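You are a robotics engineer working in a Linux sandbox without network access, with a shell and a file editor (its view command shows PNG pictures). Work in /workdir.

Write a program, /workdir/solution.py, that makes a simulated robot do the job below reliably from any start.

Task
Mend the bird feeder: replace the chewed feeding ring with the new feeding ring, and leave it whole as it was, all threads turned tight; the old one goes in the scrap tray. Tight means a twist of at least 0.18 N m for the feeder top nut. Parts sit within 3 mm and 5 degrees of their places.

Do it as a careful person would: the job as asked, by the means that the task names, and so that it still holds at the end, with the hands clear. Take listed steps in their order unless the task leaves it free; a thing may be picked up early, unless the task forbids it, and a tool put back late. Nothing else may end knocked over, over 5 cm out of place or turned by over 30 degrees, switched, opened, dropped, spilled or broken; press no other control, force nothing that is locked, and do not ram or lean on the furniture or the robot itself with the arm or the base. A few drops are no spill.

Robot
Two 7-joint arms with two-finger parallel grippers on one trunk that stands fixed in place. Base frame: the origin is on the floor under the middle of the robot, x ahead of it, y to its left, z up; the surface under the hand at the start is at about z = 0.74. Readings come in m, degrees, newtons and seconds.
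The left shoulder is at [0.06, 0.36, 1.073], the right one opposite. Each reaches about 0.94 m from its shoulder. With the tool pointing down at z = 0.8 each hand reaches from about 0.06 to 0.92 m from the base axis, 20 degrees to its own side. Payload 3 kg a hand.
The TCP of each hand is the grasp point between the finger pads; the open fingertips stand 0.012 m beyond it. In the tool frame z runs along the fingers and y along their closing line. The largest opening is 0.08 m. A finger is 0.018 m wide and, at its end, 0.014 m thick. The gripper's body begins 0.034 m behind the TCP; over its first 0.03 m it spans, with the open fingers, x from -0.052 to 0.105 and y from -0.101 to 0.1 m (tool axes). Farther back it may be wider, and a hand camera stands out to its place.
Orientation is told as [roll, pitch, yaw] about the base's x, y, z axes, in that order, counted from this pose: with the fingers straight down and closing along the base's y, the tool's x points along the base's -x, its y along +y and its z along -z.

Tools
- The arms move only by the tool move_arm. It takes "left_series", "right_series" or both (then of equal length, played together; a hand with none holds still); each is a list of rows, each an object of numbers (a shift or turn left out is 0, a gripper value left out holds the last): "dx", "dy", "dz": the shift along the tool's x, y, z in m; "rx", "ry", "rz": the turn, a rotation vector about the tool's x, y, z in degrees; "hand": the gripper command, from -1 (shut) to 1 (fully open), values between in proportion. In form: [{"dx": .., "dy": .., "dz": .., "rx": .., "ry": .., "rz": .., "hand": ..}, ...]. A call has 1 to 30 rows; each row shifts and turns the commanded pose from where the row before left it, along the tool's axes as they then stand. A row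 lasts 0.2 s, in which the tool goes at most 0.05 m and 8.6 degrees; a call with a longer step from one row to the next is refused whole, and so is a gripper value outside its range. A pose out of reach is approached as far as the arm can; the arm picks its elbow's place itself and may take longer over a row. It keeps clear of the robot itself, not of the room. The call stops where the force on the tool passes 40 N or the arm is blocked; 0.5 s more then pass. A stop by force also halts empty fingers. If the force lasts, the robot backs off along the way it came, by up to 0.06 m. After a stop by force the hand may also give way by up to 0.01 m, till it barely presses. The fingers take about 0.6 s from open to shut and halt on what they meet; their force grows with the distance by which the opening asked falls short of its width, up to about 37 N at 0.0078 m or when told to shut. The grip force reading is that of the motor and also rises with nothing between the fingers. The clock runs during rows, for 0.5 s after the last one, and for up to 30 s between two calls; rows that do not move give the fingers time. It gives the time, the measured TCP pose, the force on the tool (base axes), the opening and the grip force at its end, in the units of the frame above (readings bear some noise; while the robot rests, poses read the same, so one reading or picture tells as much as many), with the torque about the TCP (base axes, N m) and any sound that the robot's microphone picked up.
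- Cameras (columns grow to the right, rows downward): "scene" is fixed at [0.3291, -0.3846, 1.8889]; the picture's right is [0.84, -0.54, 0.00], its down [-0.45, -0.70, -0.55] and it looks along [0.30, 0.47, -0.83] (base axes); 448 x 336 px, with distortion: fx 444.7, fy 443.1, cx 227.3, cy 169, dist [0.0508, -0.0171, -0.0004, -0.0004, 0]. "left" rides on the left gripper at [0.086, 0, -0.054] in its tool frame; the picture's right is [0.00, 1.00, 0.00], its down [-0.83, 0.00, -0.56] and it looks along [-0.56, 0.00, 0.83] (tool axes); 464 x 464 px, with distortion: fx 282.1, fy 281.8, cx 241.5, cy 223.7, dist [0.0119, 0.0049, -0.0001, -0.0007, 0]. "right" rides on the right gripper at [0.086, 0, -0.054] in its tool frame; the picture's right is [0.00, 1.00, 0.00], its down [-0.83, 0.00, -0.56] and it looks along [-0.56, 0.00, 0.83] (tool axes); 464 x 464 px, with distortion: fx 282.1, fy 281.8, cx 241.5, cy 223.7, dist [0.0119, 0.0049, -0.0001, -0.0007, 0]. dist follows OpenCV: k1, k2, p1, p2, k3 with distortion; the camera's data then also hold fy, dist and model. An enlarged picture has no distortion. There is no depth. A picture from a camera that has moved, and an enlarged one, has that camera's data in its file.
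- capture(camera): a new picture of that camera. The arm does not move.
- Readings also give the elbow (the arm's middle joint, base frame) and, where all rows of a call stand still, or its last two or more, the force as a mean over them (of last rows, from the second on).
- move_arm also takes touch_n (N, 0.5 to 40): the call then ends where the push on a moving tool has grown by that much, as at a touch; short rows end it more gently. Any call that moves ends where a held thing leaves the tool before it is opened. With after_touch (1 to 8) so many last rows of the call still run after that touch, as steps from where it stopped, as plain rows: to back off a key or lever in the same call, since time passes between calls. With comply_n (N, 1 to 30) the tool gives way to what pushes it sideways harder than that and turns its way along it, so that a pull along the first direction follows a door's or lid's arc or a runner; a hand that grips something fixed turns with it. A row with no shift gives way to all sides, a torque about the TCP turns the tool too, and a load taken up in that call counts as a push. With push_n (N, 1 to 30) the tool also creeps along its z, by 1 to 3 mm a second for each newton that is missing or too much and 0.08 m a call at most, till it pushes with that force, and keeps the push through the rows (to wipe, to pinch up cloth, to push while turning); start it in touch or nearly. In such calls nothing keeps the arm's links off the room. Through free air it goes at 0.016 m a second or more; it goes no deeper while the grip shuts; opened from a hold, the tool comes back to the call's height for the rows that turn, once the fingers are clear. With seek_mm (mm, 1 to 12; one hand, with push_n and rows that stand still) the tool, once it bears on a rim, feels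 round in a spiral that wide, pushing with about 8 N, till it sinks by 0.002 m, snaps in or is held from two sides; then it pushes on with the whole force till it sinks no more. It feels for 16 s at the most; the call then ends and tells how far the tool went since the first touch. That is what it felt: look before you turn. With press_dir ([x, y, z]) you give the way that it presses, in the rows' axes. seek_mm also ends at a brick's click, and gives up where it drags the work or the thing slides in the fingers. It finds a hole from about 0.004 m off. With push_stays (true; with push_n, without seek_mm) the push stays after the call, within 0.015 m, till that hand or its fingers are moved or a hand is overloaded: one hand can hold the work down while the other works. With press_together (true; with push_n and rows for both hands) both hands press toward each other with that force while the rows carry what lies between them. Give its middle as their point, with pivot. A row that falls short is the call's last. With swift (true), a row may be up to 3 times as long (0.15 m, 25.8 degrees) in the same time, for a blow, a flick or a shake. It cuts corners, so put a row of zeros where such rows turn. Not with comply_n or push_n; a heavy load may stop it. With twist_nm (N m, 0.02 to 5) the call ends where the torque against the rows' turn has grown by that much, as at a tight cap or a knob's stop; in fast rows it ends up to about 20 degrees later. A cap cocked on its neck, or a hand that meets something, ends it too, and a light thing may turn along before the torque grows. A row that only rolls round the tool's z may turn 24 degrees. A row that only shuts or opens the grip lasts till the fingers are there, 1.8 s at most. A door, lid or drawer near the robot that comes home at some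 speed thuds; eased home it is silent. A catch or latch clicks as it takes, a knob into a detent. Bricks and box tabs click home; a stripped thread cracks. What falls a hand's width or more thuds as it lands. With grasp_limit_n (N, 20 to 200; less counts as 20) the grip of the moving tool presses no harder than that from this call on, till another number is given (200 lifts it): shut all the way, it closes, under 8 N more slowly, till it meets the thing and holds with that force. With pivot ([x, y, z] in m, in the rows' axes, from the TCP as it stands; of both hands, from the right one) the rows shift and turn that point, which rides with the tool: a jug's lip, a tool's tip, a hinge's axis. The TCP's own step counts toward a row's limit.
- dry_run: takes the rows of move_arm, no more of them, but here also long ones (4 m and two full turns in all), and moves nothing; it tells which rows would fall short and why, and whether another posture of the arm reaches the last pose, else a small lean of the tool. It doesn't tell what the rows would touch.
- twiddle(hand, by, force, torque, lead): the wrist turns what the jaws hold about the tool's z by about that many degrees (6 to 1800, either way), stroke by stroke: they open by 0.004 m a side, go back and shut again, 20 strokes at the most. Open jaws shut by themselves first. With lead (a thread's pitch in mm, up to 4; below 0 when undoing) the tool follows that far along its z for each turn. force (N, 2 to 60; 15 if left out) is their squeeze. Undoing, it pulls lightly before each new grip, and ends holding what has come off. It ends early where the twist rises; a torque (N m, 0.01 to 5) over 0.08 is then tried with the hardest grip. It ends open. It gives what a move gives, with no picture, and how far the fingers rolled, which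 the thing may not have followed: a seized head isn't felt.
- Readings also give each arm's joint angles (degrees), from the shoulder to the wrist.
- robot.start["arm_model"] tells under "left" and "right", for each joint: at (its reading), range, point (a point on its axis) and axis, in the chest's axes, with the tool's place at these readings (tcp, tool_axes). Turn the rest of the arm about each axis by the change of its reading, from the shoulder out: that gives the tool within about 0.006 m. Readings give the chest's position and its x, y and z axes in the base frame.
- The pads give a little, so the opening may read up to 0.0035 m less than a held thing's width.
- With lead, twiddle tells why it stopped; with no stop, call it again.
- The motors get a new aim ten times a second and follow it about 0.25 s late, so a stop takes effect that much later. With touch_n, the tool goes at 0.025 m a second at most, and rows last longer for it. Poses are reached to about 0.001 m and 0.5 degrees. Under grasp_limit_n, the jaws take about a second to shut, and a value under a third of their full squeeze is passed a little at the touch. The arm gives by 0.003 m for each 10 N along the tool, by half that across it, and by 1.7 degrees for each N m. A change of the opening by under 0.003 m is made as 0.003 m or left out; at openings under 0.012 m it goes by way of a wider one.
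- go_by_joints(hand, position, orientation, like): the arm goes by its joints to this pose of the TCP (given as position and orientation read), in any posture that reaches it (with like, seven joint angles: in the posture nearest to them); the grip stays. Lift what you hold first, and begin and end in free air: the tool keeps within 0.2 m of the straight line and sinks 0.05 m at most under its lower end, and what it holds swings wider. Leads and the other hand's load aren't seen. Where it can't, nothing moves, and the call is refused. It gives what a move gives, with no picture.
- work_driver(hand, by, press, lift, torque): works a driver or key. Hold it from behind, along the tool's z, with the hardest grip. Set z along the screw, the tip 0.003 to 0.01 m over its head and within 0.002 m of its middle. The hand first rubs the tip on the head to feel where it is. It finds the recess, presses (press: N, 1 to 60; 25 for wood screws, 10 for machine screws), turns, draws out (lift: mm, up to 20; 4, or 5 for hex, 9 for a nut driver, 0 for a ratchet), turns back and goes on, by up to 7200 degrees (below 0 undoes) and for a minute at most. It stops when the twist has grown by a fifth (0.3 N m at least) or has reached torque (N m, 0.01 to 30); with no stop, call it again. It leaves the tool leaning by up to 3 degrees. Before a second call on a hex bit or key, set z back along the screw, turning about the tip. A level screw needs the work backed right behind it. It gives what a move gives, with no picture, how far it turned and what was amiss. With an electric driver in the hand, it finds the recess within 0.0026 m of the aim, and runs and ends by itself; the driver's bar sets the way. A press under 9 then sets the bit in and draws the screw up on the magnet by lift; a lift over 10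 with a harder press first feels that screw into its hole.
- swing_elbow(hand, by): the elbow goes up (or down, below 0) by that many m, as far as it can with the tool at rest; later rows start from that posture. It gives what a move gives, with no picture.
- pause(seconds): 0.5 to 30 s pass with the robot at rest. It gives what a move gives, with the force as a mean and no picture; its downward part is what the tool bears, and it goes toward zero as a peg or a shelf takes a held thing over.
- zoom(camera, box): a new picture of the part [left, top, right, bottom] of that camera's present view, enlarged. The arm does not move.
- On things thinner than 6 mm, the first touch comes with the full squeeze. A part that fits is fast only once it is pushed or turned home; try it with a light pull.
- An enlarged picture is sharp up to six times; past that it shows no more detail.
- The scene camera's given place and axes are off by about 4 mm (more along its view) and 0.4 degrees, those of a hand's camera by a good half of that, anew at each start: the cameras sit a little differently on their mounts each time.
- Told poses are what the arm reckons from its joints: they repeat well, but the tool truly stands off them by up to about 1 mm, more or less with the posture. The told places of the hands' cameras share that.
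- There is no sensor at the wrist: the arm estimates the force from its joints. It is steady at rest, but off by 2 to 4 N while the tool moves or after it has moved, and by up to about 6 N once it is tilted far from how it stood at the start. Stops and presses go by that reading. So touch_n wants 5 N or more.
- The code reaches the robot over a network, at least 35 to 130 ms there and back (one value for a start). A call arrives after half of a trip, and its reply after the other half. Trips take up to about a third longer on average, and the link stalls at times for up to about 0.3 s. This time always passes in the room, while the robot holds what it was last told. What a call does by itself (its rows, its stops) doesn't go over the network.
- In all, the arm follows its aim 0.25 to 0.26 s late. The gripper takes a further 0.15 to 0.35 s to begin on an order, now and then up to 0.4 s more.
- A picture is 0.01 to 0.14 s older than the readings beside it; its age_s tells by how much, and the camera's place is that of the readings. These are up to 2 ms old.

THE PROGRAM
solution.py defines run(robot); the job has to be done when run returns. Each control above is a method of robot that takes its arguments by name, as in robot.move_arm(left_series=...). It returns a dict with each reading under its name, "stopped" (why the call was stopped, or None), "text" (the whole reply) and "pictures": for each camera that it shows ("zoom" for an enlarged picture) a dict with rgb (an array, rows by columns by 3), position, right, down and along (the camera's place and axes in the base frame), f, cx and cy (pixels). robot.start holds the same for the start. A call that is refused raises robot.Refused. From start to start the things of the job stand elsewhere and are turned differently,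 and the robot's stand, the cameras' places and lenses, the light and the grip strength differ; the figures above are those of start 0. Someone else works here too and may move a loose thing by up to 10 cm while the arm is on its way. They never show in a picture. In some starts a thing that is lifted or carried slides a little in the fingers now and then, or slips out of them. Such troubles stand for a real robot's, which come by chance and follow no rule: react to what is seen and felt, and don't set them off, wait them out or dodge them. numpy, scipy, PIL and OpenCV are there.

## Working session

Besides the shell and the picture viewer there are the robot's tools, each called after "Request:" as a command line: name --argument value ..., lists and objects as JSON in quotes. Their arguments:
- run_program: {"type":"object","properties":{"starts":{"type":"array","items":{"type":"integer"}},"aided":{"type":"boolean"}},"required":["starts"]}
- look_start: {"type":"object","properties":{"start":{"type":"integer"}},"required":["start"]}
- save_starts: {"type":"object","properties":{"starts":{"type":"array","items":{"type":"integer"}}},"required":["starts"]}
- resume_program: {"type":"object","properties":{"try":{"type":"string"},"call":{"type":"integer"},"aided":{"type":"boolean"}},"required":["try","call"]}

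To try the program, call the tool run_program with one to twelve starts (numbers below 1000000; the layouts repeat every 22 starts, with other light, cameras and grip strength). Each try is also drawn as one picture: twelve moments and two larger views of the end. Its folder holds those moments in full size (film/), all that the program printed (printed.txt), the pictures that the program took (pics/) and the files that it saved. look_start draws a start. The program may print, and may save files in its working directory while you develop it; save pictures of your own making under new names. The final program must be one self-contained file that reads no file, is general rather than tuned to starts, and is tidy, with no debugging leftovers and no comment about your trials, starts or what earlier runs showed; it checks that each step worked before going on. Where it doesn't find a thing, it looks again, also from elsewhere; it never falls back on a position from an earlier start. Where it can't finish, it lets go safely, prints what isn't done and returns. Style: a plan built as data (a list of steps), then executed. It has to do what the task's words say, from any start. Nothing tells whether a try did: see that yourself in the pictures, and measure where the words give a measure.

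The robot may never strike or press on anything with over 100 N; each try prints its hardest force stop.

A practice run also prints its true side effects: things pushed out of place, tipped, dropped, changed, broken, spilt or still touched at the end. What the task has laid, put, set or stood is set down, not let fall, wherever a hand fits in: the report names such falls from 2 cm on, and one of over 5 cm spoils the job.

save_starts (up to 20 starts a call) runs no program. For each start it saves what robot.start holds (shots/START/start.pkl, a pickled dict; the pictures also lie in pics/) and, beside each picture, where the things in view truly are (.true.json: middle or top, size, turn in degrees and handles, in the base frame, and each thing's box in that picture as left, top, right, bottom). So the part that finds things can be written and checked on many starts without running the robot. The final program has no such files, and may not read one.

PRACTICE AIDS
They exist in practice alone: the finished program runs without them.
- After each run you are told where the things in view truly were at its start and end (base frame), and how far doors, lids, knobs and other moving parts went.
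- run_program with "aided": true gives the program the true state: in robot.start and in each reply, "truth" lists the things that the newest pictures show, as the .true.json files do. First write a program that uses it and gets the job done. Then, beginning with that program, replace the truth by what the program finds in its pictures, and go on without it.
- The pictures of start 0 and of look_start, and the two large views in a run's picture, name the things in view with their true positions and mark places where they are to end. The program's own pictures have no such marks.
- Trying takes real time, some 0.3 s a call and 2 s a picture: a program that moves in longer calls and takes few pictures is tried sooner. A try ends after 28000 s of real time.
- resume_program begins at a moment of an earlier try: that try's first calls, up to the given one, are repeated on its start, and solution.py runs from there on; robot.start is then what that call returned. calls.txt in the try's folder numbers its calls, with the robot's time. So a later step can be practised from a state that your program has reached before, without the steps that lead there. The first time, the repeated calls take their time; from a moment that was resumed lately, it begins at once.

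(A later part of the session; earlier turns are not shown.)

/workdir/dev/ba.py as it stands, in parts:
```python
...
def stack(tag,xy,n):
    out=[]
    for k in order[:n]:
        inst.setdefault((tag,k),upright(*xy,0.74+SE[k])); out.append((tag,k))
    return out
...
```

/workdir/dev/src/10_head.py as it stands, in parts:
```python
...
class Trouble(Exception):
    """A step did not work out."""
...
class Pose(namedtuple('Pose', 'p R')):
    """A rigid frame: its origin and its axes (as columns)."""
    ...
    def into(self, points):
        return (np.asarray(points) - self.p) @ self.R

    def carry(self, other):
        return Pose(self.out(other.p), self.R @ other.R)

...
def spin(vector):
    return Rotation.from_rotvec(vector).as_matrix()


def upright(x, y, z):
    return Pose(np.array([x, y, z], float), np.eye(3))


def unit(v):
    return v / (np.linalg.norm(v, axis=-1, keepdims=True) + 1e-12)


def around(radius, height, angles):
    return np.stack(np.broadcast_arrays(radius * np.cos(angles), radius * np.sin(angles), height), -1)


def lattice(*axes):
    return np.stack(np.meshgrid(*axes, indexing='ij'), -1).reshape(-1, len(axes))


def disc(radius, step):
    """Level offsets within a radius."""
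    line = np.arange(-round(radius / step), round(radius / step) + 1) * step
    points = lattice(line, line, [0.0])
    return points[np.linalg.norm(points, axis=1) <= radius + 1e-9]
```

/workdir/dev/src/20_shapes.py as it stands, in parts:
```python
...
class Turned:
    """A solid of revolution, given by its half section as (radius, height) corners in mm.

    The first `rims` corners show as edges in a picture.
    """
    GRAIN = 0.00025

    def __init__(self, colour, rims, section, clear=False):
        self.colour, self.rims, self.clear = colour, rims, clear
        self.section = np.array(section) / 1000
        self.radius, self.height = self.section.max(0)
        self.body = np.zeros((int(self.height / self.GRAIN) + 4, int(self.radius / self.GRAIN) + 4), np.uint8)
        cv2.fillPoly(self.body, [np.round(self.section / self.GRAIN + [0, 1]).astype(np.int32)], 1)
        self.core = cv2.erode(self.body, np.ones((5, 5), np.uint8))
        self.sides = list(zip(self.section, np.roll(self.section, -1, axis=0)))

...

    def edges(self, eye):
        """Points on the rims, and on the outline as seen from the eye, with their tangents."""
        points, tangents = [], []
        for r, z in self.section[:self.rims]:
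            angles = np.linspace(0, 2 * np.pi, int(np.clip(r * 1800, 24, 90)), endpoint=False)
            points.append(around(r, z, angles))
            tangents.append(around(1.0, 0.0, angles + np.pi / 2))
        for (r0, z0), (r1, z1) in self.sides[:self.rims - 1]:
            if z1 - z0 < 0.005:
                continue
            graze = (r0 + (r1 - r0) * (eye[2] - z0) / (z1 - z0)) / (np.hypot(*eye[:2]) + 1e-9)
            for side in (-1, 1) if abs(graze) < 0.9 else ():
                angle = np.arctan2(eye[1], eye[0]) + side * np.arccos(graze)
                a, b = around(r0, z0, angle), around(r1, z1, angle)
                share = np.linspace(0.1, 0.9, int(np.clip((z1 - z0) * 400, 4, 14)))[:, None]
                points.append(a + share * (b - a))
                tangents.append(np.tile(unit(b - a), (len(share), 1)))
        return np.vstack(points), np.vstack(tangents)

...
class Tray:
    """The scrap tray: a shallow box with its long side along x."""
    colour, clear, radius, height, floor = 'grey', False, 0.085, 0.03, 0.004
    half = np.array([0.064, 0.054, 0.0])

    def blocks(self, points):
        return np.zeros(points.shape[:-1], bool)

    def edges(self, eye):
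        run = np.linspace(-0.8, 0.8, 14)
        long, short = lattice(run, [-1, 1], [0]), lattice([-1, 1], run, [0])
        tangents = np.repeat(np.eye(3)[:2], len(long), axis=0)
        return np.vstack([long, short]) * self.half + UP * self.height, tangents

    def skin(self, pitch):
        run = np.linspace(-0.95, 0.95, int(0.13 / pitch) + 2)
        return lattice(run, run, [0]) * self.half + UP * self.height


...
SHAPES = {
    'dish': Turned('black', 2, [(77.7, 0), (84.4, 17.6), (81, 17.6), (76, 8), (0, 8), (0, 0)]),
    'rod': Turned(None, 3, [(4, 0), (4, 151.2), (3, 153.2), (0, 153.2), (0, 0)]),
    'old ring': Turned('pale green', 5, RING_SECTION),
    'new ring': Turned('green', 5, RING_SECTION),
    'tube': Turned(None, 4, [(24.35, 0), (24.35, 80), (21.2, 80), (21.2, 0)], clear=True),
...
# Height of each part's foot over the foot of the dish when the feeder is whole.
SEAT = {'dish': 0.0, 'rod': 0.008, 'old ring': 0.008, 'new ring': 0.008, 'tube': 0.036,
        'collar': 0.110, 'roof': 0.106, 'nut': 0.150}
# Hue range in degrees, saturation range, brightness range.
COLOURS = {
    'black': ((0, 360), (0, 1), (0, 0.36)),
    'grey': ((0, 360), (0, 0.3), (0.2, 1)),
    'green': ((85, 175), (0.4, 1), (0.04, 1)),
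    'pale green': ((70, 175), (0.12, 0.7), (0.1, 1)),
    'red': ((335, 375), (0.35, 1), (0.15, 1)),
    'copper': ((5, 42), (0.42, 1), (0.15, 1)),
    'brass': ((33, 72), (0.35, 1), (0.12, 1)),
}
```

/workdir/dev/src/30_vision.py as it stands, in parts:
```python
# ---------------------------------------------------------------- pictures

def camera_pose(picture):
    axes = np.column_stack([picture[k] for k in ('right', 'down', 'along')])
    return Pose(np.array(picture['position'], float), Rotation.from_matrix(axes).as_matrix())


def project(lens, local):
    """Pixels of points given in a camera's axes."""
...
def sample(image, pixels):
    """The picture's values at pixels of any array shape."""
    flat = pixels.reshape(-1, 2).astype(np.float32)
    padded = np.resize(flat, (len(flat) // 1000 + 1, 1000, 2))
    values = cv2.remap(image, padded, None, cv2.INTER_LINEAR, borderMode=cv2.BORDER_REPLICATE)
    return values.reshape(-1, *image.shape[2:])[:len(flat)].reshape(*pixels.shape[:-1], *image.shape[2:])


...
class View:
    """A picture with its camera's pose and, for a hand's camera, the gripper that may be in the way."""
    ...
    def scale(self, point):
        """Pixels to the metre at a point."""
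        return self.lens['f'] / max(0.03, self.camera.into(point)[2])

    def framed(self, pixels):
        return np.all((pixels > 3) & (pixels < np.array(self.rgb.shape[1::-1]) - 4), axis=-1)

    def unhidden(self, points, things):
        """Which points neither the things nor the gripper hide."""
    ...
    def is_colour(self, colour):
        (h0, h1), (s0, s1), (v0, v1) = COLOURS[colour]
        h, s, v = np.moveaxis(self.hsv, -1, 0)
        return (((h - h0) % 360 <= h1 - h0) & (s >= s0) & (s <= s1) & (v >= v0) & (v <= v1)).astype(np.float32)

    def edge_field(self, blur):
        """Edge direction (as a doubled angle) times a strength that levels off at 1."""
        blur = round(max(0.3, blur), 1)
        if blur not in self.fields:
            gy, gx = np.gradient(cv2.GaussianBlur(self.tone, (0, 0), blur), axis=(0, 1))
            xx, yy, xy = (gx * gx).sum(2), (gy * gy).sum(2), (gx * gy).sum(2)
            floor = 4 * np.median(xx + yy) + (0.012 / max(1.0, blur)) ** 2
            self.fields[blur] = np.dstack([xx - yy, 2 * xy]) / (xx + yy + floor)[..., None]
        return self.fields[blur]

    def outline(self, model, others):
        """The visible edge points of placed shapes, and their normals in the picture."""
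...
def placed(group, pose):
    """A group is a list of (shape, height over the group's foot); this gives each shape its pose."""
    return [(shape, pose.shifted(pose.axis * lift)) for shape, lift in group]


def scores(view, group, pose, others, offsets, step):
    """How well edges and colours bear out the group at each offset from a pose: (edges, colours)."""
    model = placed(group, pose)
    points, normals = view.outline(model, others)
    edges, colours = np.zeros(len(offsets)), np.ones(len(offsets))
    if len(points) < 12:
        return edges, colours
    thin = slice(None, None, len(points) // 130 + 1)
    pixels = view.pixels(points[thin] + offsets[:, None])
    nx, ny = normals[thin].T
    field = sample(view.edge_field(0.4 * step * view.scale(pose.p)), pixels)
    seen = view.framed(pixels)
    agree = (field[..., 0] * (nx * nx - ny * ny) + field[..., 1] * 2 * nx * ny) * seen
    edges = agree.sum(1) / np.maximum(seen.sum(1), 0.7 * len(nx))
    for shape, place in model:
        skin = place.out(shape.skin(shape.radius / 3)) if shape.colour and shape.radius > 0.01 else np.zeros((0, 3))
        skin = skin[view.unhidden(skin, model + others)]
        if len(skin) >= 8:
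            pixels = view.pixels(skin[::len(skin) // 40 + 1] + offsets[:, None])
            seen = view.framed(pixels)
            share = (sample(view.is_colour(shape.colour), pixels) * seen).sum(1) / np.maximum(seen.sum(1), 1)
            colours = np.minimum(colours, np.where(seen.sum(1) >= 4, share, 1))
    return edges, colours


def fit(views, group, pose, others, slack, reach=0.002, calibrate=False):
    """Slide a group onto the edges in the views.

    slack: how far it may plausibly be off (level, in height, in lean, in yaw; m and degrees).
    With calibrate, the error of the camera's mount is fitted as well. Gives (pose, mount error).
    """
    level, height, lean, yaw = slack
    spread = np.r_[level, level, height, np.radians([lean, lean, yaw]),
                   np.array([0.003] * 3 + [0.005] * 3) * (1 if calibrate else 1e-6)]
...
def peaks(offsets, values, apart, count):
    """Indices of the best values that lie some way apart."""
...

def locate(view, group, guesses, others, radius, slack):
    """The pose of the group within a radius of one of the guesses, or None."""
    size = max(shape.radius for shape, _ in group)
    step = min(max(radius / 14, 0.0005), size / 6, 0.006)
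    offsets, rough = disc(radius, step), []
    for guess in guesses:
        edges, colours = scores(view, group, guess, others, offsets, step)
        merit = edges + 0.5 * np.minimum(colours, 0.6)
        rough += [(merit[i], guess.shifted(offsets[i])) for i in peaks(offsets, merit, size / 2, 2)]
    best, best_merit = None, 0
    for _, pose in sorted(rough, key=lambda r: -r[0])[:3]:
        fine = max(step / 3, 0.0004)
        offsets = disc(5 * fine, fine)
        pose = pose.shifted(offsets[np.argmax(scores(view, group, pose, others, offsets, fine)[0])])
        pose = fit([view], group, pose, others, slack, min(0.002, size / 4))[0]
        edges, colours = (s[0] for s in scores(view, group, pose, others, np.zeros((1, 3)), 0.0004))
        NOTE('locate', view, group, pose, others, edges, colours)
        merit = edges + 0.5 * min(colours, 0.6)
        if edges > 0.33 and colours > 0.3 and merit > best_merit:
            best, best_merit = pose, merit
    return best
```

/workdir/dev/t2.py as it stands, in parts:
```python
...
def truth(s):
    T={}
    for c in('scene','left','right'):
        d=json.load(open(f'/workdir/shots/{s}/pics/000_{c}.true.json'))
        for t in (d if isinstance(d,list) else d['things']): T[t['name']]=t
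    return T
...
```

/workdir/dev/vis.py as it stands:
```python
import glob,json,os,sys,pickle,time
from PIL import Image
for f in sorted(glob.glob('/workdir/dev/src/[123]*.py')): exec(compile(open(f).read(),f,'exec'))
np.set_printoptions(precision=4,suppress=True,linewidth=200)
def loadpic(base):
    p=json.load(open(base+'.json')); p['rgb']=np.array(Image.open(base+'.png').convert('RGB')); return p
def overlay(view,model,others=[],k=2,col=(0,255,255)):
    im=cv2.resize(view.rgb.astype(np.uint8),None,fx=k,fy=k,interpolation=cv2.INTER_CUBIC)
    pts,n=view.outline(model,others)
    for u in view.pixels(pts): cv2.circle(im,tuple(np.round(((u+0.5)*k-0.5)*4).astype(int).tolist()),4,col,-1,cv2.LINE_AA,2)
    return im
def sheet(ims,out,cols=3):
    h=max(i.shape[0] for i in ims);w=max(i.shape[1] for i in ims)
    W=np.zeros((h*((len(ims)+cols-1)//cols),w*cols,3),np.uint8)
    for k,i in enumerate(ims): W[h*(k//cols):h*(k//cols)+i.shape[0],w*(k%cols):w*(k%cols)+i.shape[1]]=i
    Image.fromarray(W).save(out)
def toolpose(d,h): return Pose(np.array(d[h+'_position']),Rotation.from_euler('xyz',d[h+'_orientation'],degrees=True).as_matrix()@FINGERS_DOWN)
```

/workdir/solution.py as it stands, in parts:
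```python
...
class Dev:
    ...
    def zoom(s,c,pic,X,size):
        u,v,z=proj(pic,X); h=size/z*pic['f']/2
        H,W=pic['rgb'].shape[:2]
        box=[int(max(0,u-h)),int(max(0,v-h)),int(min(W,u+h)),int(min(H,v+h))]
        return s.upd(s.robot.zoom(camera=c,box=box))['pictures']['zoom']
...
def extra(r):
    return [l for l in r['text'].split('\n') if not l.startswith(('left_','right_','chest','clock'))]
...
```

View /workdir/dev/m.png

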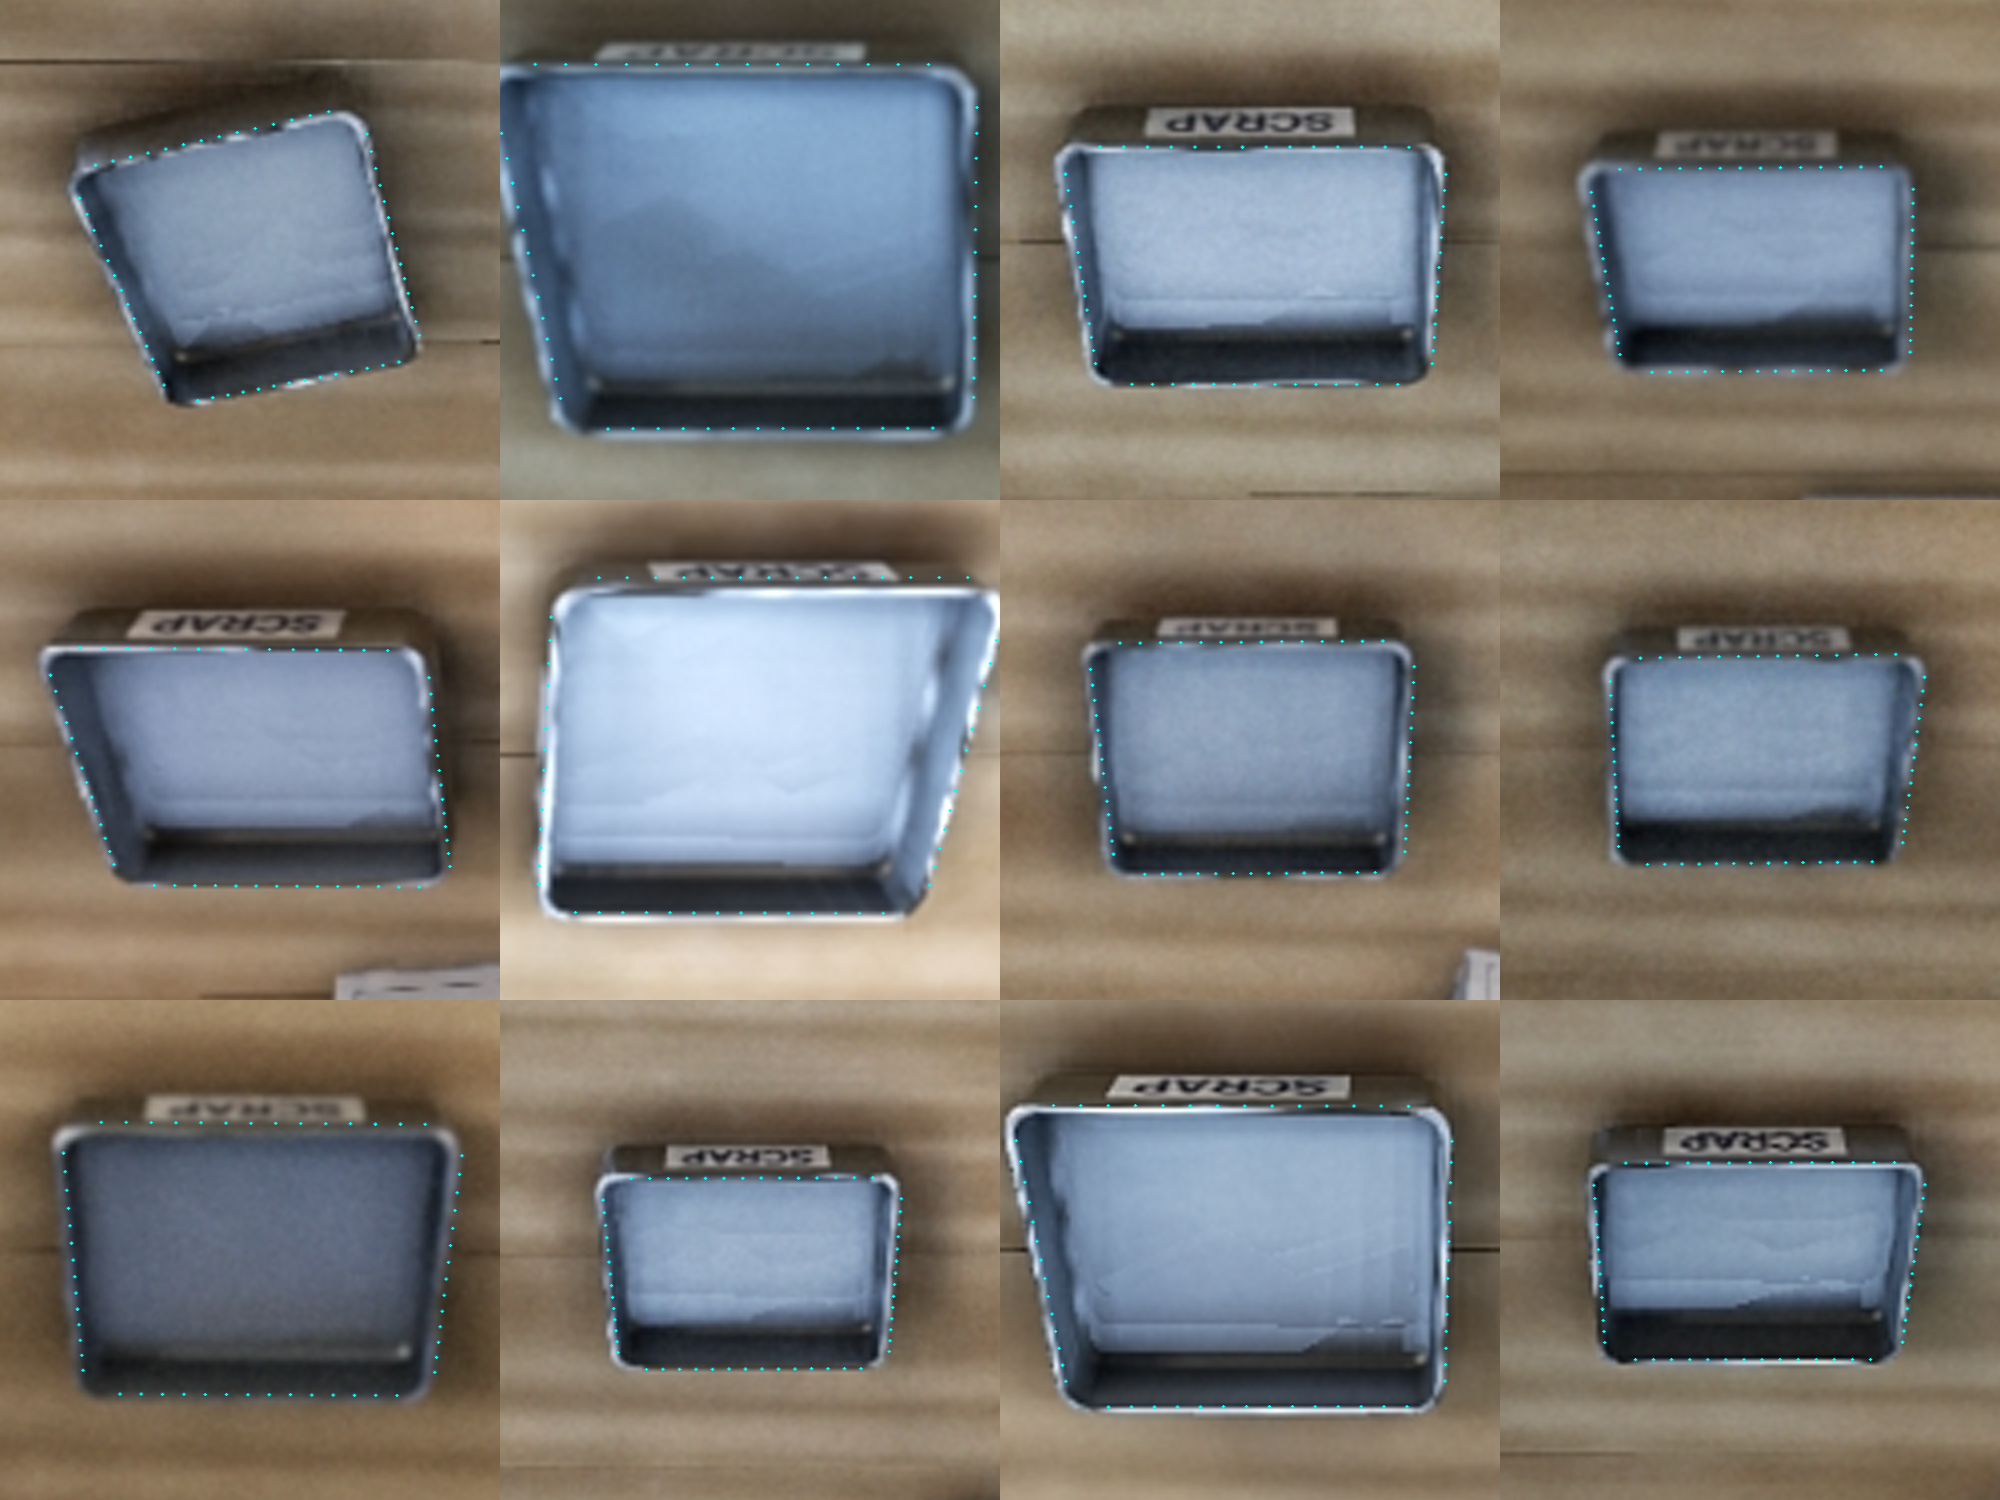

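```bash
cd /workdir/dev; python - <<'E'
s=open('src/20_shapes.py').read()
a=s.index("COLOURS = {")
s=s[:a]+'''COLOURS = {
    'wood': ((15, 70), (0.12, 0.68), (0.16, 1)),
    'black': ((0, 360), (0, 1), (0, 0.38)),
    'steel': ((175, 275), (0.04, 0.55), (0.1, 1)),
    'green': ((85, 175), (0.35, 1), (0.04, 1)),
    'pale green': ((60, 185), (0.1, 0.75), (0.08, 1)),
    'red': ((330, 378), (0.3, 1), (0.12, 1)),
    'copper': ((3, 42), (0.3, 1), (0.12, 1)),
    'brass': ((20, 75), (0.25, 1), (0.1, 1)),
}


'''
s=s.replace("'grey', False","'steel', False")
s=s.replace("""    'old ring': Turned(""","""    'tip': Turned(None, 2, [(4, 0), (3, 2), (0, 2), (0, 0)]),
    'old ring': Turned(""")
s=s.replace("'rod': 0.008, 'old ring'","'rod': 0.008, 'tip': 0.1592, 'old ring'")
s=s.replace('''        self.body = np.zeros((int(self.height / self.GRAIN) + 4, int(self.radius / self.GRAIN) + 4), np.uint8)
        cv2.fillPoly(self.body, [np.round(self.section / self.GRAIN + [0, 1]).astype(np.int32)], 1)
        self.core = cv2.erode(self.body, np.ones((5, 5), np.uint8))
''','''        body = np.zeros((int(self.height / self.GRAIN) + 4, int(self.radius / self.GRAIN) + 4), np.uint8)
        cv2.fillPoly(body, [np.round(self.section / self.GRAIN + [0, 1]).astype(np.int32)], 1)
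        self.core = cv2.erode(body, np.ones((5, 5), np.uint8))
''')
s=s.replace('''    def edges(self, eye):
        """Points on the rims''','''    def distance(self, points):
        """How far points are from the solid, with its hollows taken as filled."""
        here = np.column_stack([np.hypot(points[:, 0], points[:, 1]), points[:, 2]])
        gap = np.full(len(here), np.inf)
        for a, b in self.sides:
            near = a + np.clip((here - a) @ (b - a) / ((b - a) @ (b - a)), 0, 1)[:, None] * (b - a)
            gap = np.minimum(gap, np.linalg.norm(np.maximum(here - near, 0), axis=1))
        return np.maximum(gap, -here[:, 1])

    def edges(self, eye):
        """Points on the rims''')
s=s.replace('''        return np.zeros(points.shape[:-1], bool)
''','''        return np.zeros(points.shape[:-1], bool)

    def distance(self, points):
        return np.linalg.norm(np.maximum(np.abs(points) - self.half - UP * self.height, 0), axis=1)
''')
open('src/20_shapes.py','w').write(s)

s=open('src/30_vision.py').read()
a=s.index("def scores("); b=s.index("def fit(")
s=s[:a]+'''def scores(view, group, pose, others, offsets, step):
    """How well edges and colours bear out the group at each offset from a pose: (edges, colours)."""
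    model = placed(group, pose)
    points, normals = view.outline(model, others)
    useful = view.framed(view.pixels(points + offsets[::len(offsets) // 30 + 1, None])).any(0)
    keep = np.flatnonzero(useful)[::useful.sum() // 140 + 1]
    pixels = view.pixels(points[keep] + offsets[:, None])
    nx, ny = normals[keep].T
    field = sample(view.edge_field(0.4 * step * view.scale(pose.p + UP * group[-1][1])), pixels)
    seen = view.framed(pixels)
    agree = (field[..., 0] * (nx * nx - ny * ny) + field[..., 1] * 2 * nx * ny) * seen
    edges = agree.sum(1) / np.maximum(seen.sum(1), max(36, 0.5 * len(keep)))
    colours = np.ones(len(offsets))
    for shape, place in model:
        if shape.colour:
            skin = place.out(shape.skin(shape.radius / 3))
            skin = skin[view.unhidden(skin, model + others)]
            colours = np.minimum(colours, view.share(shape.colour, skin[::len(skin) // 40 + 1] + offsets[:, None], 1))
    return edges, colours


'''+s[b:]
s=s.replace('''    def edge_field(self, blur):''','''    def share(self, colour, points, unseen=0):
        """For each row of points, the share of those in the picture that have the colour."""
        pixels = self.pixels(points)
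        seen = self.framed(pixels)
        count = seen.sum(-1)
        return np.where(count >= 6, (sample(self.is_colour(colour), pixels) * seen).sum(-1) / (count + 1e-9), unseen)

    def on_wood(self, shape, spots):
        """The share of bare table round a thing that would stand at each of the spots."""
        return self.share('wood', spots[:, None] + around(shape.radius + 0.035, 0.0, np.arange(24) * np.pi / 12))

    def edge_field(self, blur):''')
s=s.replace('''    padded = np.resize(flat, (len(flat) // 1000 + 1, 1000, 2))
''','''    padded = np.resize(flat, (len(flat) // 2000 + 1, 2000, 2))
''')
a=s.index("def locate(")
s=s[:a]+'''def locate(view, group, guesses, others, radius, slack, on_table=False):
    """The pose of the group within a radius of one of the guesses, or None."""
    size = max(shape.radius for shape, _ in group)
    step = min(max(radius / 14, 0.0005), size / 6, 0.006)
    offsets, rough = disc(radius, step), []
    for guess in guesses:
        edges, colours = scores(view, group, guess, others, offsets, step)
        merit = edges + 0.5 * np.minimum(colours, 0.6)
        if on_table:
            merit -= view.on_wood(group[0][0], guess.p + offsets) < 0.3
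        rough += [(merit[i], guess.shifted(offsets[i])) for i in peaks(offsets, merit, size / 2, 2)]
    rough.sort(key=lambda r: -r[0])
    best, best_merit = None, 0
    for merit, pose in rough[:3]:
        if merit < max(0.2, rough[0][0] - 0.15):
            break
        fine = max(step / 3, 0.0004)
        offsets = disc(5 * fine, fine)
        pose = pose.shifted(offsets[np.argmax(scores(view, group, pose, others, offsets, fine)[0])])
        pose = fit([view], group, pose, others, slack, min(0.002, size / 4))[0]
        edges, colours = (s[0] for s in scores(view, group, pose, others, np.zeros((1, 3)), 0.0004))
        NOTE('locate', view, group, pose, others, edges, colours)
        merit = edges + 0.5 * min(colours, 0.6)
        if edges > group[0][0].least_edges and colours > 0.25 and merit > best_merit:
            best, best_merit = pose, merit
    return best


def likely_spots(view, shape, level):
    """Where on the table the shape's colour shows with bare wood round it."""
    spots = lattice(np.arange(0.3, 1.0, 0.012), np.arange(-0.6, 0.7, 0.012), [level])
    inside = disc(0.8 * shape.radius, shape.radius / 3) + UP * shape.height / 2
    merit = view.share(shape.colour, spots[:, None] + inside) * np.minimum(view.on_wood(shape, spots), 0.6)
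    return [spots[i] for i in peaks(spots, merit, 0.07, 4) if merit[i] > 0.08]


'''
open('src/30_vision.py','w').write(s)
s=open('src/20_shapes.py').read()
s=s.replace("    GRAIN = 0.00025\n","    GRAIN = 0.00025\n    least_edges = 0.33\n")
s=s.replace("    half = np.array([0.064","    least_edges = 0.7\n    half = np.array([0.064")
open('src/20_shapes.py','w').write(s)
E
cat > src/35_table.py <<'E'
class Table:
    """A map of the bare table top, and of whatever unknown things stand on it."""
    CELL, CORNER, CELLS = 0.005, np.array([0.2, -0.75]), (200, 310)
    TALL = 0.28

    def __init__(self, level, views, things, seed):
        self.level = level
        spots = lattice(*(np.arange(n) * self.CELL + c for n, c in zip(self.CELLS, self.CORNER)), [level])
        bare = np.zeros(len(spots), bool)
        for view in views:
            wood = view.is_colour('wood')
            for shape, pose in things:
                hull = cv2.convexHull(np.clip(view.pixels(pose.out(shape.skin(0.01))), -2000, 2000).astype(np.int32))
                cv2.fillConvexPoly(wood, hull, 0)
            pixels = view.pixels(spots)
            bare |= view.framed(pixels) & (view.camera.into(spots)[:, 2] > 0.05) & (sample(wood, pixels) > 0.5)
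        for shape, pose in things:
            bare |= np.linalg.norm((spots - pose.p)[:, :2], axis=1) < shape.radius + 0.015
        bare = self.sift(self.sift(bare.reshape(self.CELLS), cv2.MORPH_CLOSE, 3), cv2.MORPH_OPEN, 11)
        labels = cv2.connectedComponents(bare, connectivity=4)[1]
        bare = self.sift(labels == labels[self.cell(seed[None])], cv2.MORPH_CLOSE, 7)
        top = cv2.fillConvexPoly(np.zeros_like(bare), cv2.convexHull(cv2.findNonZero(bare)), 1)
        unknown = self.sift(top > bare, cv2.MORPH_OPEN, 11)
        self.to_edge = cv2.distanceTransform(bare, cv2.DIST_L2, 5) * self.CELL
        self.to_unknown = np.minimum(cv2.distanceTransform(1 - unknown, cv2.DIST_L2, 5), 200) * self.CELL
        self.spots = spots.reshape(*self.CELLS, 3)[::4, ::4].reshape(-1, 3)

    @staticmethod
    def sift(mask, how, size):
        return cv2.morphologyEx(mask.astype(np.uint8), how, cv2.getStructuringElement(cv2.MORPH_ELLIPSE, (size, size)))

    def cell(self, points):
        return tuple(np.clip(np.round((points[:, :2] - self.CORNER) / self.CELL), 0, np.array(self.CELLS) - 1)
                     .astype(int).T)

    def room(self, points):
        """How far points are from the nearest end of the bare top."""
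        return self.to_edge[self.cell(points)]

    def distance(self, points):
        """How far points are from the unknown things, which are taken to be tall."""
        return np.hypot(self.to_unknown[self.cell(points)], np.maximum(0, points[:, 2] - self.level - self.TALL))


E
cat > src/40_arms.py <<'E'
# ---------------------------------------------------------------- arms and hands

def tool_axes(yaw, tilt=0.0):
    """Fingers down, then tilted with the camera going up, then turned about the vertical (degrees)."""
    return spin(UP * np.radians(yaw)) @ spin([0, np.radians(tilt), 0]) @ FINGERS_DOWN


def yaw_of(R, near):
    return near + (np.degrees(np.arctan2(-R[0, 1], R[1, 1])) - near + 180) % 360 - 180


class Stance(namedtuple('Stance', 'pose yaw')):
    """A pose of the tool, and its yaw counted through whole turns of the wrist."""

    def shifted(self, by):
        return Stance(self.pose.shifted(by), self.yaw)

    def toward(self, goal, share):
        """Part of the way to another stance. The wrist turns before it tilts, and rises before it turns back."""
        a, b = (spin(-UP * np.radians(s.yaw)) @ s.pose.R for s in (self, goal))
        eased = share ** 2 if b[2, 2] > a[2, 2] else 1 - (1 - share) ** 2
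        yaw = self.yaw + share * (goal.yaw - self.yaw)
        R = spin(UP * np.radians(yaw)) @ a @ spin(eased * Rotation.from_matrix(a.T @ b).as_rotvec())
        return Stance(Pose(self.pose.p + share * (goal.pose.p - self.pose.p), R), yaw)


def plain(x, y, z, yaw=0.0, tilt=0.0):
    return Stance(Pose(np.array([x, y, z], float), tool_axes(yaw, tilt)), yaw)


class Grip(namedtuple('Grip', 'tilt height back width')):
    """A way to hold a part: the tool's tilt, its point over the part's foot and behind its axis, the width held."""

    @property
    def held(self):
        return Pose(np.array([self.back, 0, self.height]), tool_axes(0, self.tilt)).inverse()

    def stance(self, part, yaw, held=None):
        """The tool's stance when it holds the part at that pose."""
        held = held or self.held
        R = tool_axes(yaw, self.tilt)
        now = R @ held.axis
        R = spin(unit(np.cross(now, part.axis)) * np.arccos(np.clip(now @ part.axis, -1, 1))) @ R
        return Stance(Pose(part.p - R @ held.p, R), yaw)

    def standoff(self, stance):
        """From where the open hand looks at the part and comes in."""
        return stance.shifted(UP * 0.06 - stance.pose.axis * [0.035, 0.035, 0])


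def box(xs, ys, zs):
    points = lattice(*(np.linspace(lo, hi, int((hi - lo) / 0.02) + 2) for lo, hi in (xs, ys, zs)))
    return points[np.any((points == points.min(0)) | (points == points.max(0)), axis=1)]


PALM = np.vstack([box((-0.021, 0.021), (-0.102, 0.102), (-0.107, -0.036)),
                  box((-0.052, -0.028), (-0.02, 0.02), (-0.085, -0.049)),
                  box((0.072, 0.109), (-0.013, 0.013), (-0.087, -0.053)),
                  *(around(0.048, z, np.arange(12) * np.pi / 6) for z in np.arange(-0.11, -0.25, -0.03))])
BALL = unit(box((-0.01, 0.015), (-0.01, 0.015), (-0.01, 0.015)) - 0.0025)


def hand_points(opening):
    finger = np.vstack([box((-0.009, 0.009), (0, 0.014), (-0.008, 0.012)),
                        box((-0.011, 0.011), (0.008, 0.027), (-0.036, -0.025))]) + [0, opening / 2, 0]
    return np.vstack([PALM, finger, finger * [1, -1, 1]])


class Arm:
    """The arm's joint model, to tell what it can reach."""

    def __init__(self, start, name):
        model = start['arm_model'][name]
        chest = Pose(np.array(start['chest position']), np.array(start['chest axes']).T)
        self.zero = np.radians(model['at'])
        self.low, self.high = np.radians(model['range']).T
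        self.points, self.axes = chest.out(model['point']), unit(np.array(model['axis']) @ chest.R.T)
        self.tool = chest.carry(Pose(np.array(model['tcp']), Rotation.from_matrix(model['tool_axes']).as_matrix().T))
        self.home = Stance(self.tool, yaw_of(self.tool.R, 0))

    def forward(self, angles):
        frame, points, axes = upright(0, 0, 0), [], []
        for point, axis, R in zip(self.points, self.axes, spin(self.axes * (angles - self.zero)[:, None])):
            points.append(frame.out(point)), axes.append(frame.R @ axis)
            frame = frame.carry(Pose(point - R @ point, R))
        return frame.carry(self.tool), np.array(points), np.array(axes)

    def reach(self, stance):
        """(Least room to a joint limit in degrees, points on the wrist and forearm), or None if out of reach."""
        angles, middle, half = self.zero, (self.low + self.high) / 2, (self.high - self.low) / 2
        for k in range(1, 33):
            goal = self.home.toward(stance, min(1, k / 16)).pose
            tool, points, axes = self.forward(angles)
            error = np.r_[goal.p - tool.p, 0.3 * Rotation.from_matrix(goal.R @ tool.R.T).as_rotvec()]
            jacobian = np.vstack([np.cross(axes, tool.p - points).T, 0.3 * axes.T])
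            inverse = jacobian.T @ np.linalg.inv(jacobian @ jacobian.T + 3e-4 * np.eye(6))
            ease = (np.eye(7) - inverse @ jacobian) @ (-0.3 * ((angles - middle) / half) ** 5) * (k < 26)
            angles = np.clip(angles + np.clip(inverse @ error + ease, -0.5, 0.5), self.low, self.high)
        if np.linalg.norm(error) > 0.001:
            return None
        room = np.degrees(np.minimum(angles - self.low, self.high - angles).min())
        centres = points[4] + np.array([0, 0.25, 0.5])[:, None] * (points[3] - points[4])
        return room, (centres[:, None] + 0.065 * BALL).reshape(-1, 3)


class Dropped(Trouble):
    """The part has left the fingers."""


class Hand:
    """One hand: its moves, its camera and what it holds."""

    def __init__(self, robot, name):
        self.robot, self.name, self.side = robot, name, 1 if name == 'left' else -1
        self.arm = Arm(robot.start, name)
        self.part = self.grip = self.held = self.mount_error = None
        self.aim = self.arm.home
        self.read(robot.start)
        self.aim = self.stance
        self.lens = robot.start['pictures'][name]
        self.mount = self.pose.inverse().carry(camera_pose(self.lens))

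    def read(self, reply):
        R = Rotation.from_euler('xyz', reply[self.name + '_orientation'], degrees=True).as_matrix() @ FINGERS_DOWN
        self.pose = Pose(np.array(reply[self.name + '_position']), R)
        self.stance = Stance(self.pose, yaw_of(R, self.aim.yaw))
        self.opening = reply[self.name + '_gripper_width']
        self.force = np.array(reply[self.name + '_contact_force'])
        self.torque = np.array(reply[self.name + '_wrist_torque'])
        self.roll = reply[self.name + '_joint angles'][6]

    def play(self, rows, end, **options):
        """Run rows that lead to a stance. True if a touch or a twist, as asked for, ended them early."""
        start, roll = self.stance.yaw, self.roll
        reply = self.robot.move_arm(**{self.name + '_series': rows}, **options)
        stopped, self.aim = reply['stopped'] or '', end
        self.read(reply)
        if stopped:
            self.stance = Stance(self.pose, yaw_of(self.pose.R, start + self.roll - roll))
        NOTE('move', self, reply, options)
        askew = np.degrees(Rotation.from_matrix(end.pose.R.T @ self.pose.R).magnitude())
        if stopped or np.linalg.norm(end.pose.p - self.pose.p) > 0.002 or askew > 1.5:
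            self.aim = self.stance
        if self.part and ('left the tool' in stopped or self.opening < 0.6 * self.grip.width):
            raise Dropped(f'the {self.part} slipped out of the fingers')
        if 'passed its limit' in stopped or (stopped and not options):
            raise Trouble(f'the {self.name} arm was stopped: {stopped}')
        return bool(stopped)

    def go(self, *stances, step=0.04, turn=8.0, **options):
        """Move through stances in steps of that size (m, degrees). True if stopped by a touch or a twist."""
        way = [self.aim]
        for goal in stances:
            start, count = way[-1], 1
            while True:
                leg = [start.toward(goal, k / count) for k in range(count + 1)]
                moves = [self.row(a, b) for a, b in zip(leg, leg[1:])]
                excess = max(max(np.linalg.norm(m[:3]) / step, np.linalg.norm(m[3:]) / turn) for m in moves)
                excess = max(excess, abs(goal.yaw - start.yaw) / count / turn)
                if excess <= 1.001:
                    break
                count = max(count + 1, int(count * excess))
            way += leg[1:]
        way.append(way[-1])
        for first in range(0, len(way) - 1, 30):
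            part = way[first:first + 31]
            rows = [dict(zip(('dx', 'dy', 'dz', 'rx', 'ry', 'rz'), self.row(a, b).tolist()))
                    for a, b in zip(part, part[1:])]
            if self.play(rows, part[-1], **options):
                return True
        return False

    @staticmethod
    def row(a, b):
        move = a.pose.inverse().carry(b.pose)
        return np.r_[move.p, Rotation.from_matrix(move.R).as_rotvec(degrees=True)]

    def corrected(self, goal):
        """The stance to aim for so that the tool, which lags its aim a little, comes to the goal."""
        return Stance(Pose(goal.pose.p + self.aim.pose.p - self.pose.p,
                           self.aim.pose.R @ self.pose.R.T @ goal.pose.R), goal.yaw)

    def settle(self, goal, within):
        """Come to a stance closely, from just above, since the joints stick in very small moves."""
        self.go(goal, step=0.02)
        for _ in range(4):
            miss = goal.pose.p - self.pose.p
            askew = np.degrees(Rotation.from_matrix(goal.pose.R.T @ self.pose.R).magnitude())
            if np.linalg.norm(miss[:2]) <= within and abs(miss[2]) < 0.0015 and askew < 0.7:
                return
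            aim = self.corrected(goal)
            self.go(aim.shifted(UP * 0.006), aim, step=0.003)
        if np.linalg.norm(goal.pose.p - self.pose.p) > 0.004:
            raise Trouble(f'the {self.name} arm does not reach')

    def roll_to(self, yaw, rise=0.0, turn=22.0, **options):
        """Turn about the fingers' own axis, rising along it meanwhile."""
        by = yaw - self.aim.yaw
        count = int(abs(by) / turn) + 1
        rows = [{'rz': -by / count, 'dz': -rise / count}] * count
        end = self.aim.pose.carry(Pose(-UP * rise, spin(-UP * np.radians(by))))
        return self.play(rows, Stance(end, yaw), **options)

    def open(self, width=0.08):
        self.part = None
        self.play([{'hand': float(min(1, width / 0.04 - 1))}], self.aim)

    def shut(self, part, grip):
        self.play([{'hand': -1}], self.aim)
        if abs(self.opening - grip.width) > 0.004:
            raise Trouble(f'the fingers did not get the {part}')
        self.part, self.grip, self.held = part, grip, grip.held

    def look(self, points=None):
        """A picture of the hand's camera, enlarged on the points if there are any."""
        if points is None:
            picture = self.robot.capture(camera=self.name)['pictures'][self.name]
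        else:
            size = np.array(self.lens['rgb'].shape[1::-1])
            pixels = project(self.lens, self.pose.carry(self.mount).into(points))
            half = np.clip(np.ptp(pixels, axis=0).max() / 2 + 10, size.min() / 12, size.min() / 2)
            centre = np.clip((pixels.min(0) + pixels.max(0)) / 2, half, size - half)
            frame = [int(v) for v in (*(centre - half), *(centre + half))]
            picture = self.robot.zoom(camera=self.name, box=frame)['pictures']['zoom']
        return View(picture, self.mount_error, self.pose, self.opening)


E
cat > src/50_bench.py <<'E'
# ---------------------------------------------------------------- the bench: what is where

# The rod stands too tall for a hand over the rings and the tube, so these are held from the side.
GRIPS = {
    'nut': Grip(0, 0.014, 0, 0.0255),
    'roof': Grip(0, 0.0365, 0, 0.0245),
    'collar': Grip(0, 0.0195, 0, 0.0525),
    'tube': Grip(65, 0.063, 0.0035, 0.047),
    'old ring': Grip(65, 0.036, 0.0035, 0.0555),
    'new ring': Grip(65, 0.036, 0.0035, 0.0555),
}
RING_FROM_ABOVE = [Grip(0, 0.026, 0, 0.0555), Grip(-22, 0.027, 0, 0.0555)]
LOOKOUTS = [(0.42, 0.42), (0.62, 0.40), (0.60, 0.14), (0.42, 0.16)]
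REST = (0.36, 0.46)
STANDING, CLOSE_UP, IN_HAND = (0.01, 0.003, 1.5, 10), (0.003, 0.002, 1.0, 3), (0.003, 0.003, 2.5, 1)

Approach = namedtuple('Approach', 'merit hand grip stance')


class Bench:
    """Finds the things, keeps track of them, and plans where hands and parts have room."""

    def __init__(self, robot):
        self.robot = robot
        self.hands = [Hand(robot, 'left'), Hand(robot, 'right')]
        self.level, self.table = 0.74, None
        self.stack = ['dish', 'rod', 'old ring', 'tube', 'collar', 'roof', 'nut']
        self.at = {}

    # -- what is known

    def things(self, without=()):
        poses = {**self.at, **{h.part: h.pose.carry(h.held) for h in self.hands if h.part}}
        return [(SHAPES[name], pose) for name, pose in poses.items() if name not in without]

    def seat(self, name):
        dish = self.at['dish']
        return Pose(dish.out(UP * SEAT[name]), dish.R)

    def members(self, name):
        return list(self.stack) if name == 'dish' else [name]

    def group(self, name):
        if name != 'dish':
            return [(SHAPES[name], 0.0)]
        shown = [n for n in self.stack if n in ('dish', 'rod') or n in self.stack[-2:]]
        return [(SHAPES[n], self.at['dish'].into(self.at[n].p)[2] if n in self.at else SEAT[n]) for n in shown]

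    def note(self, name, pose):
        """Record where a thing was seen; the dish takes its stack along. Gives how far it is from the record."""
        if pose.lean < 0.8:
            pose = Pose(pose.p, spin(UP * np.arctan2(pose.R[1, 0], pose.R[0, 0])))
        old = self.at.get(name)
        if name == 'dish':
            for n in self.stack[1:]:
                self.at[n] = pose.carry(old.inverse().carry(self.at[n]) if old else upright(0, 0, SEAT[n]))
        self.at[name] = pose
        return np.linalg.norm(pose.p - old.p) if old else np.inf

    # -- looking

    def lookout(self, hand, x, y):
        self.travel(hand, plain(x, y * hand.side, self.level + 0.32))
        return hand.look()

    def rest(self, hand):
        if np.linalg.norm(hand.pose.p[:2] - np.array(REST) * [1, hand.side]) > 0.03:
            yaw, tilt = (110 * hand.side, hand.grip.tilt) if hand.part and hand.grip.tilt > 45 else (0, 0)
            self.travel(hand, plain(REST[0], REST[1] * hand.side, self.level + 0.3, yaw, tilt))

    def scene(self):
        return View(self.robot.capture(camera='scene')['pictures']['scene'])

    def spot_in(self, view, name):
        """Look for a thing that stands anywhere on the table."""
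        shape = SHAPES[name]
        spots = likely_spots(view, shape, self.level) if shape.colour else []
        if name in self.at:
            spots += list(self.at[name].p * [1, 1, 0] + UP * self.level + disc(0.15, 0.07))
        yaws = np.radians(np.arange(0, 180, 15)) if name == 'tray' else [0]
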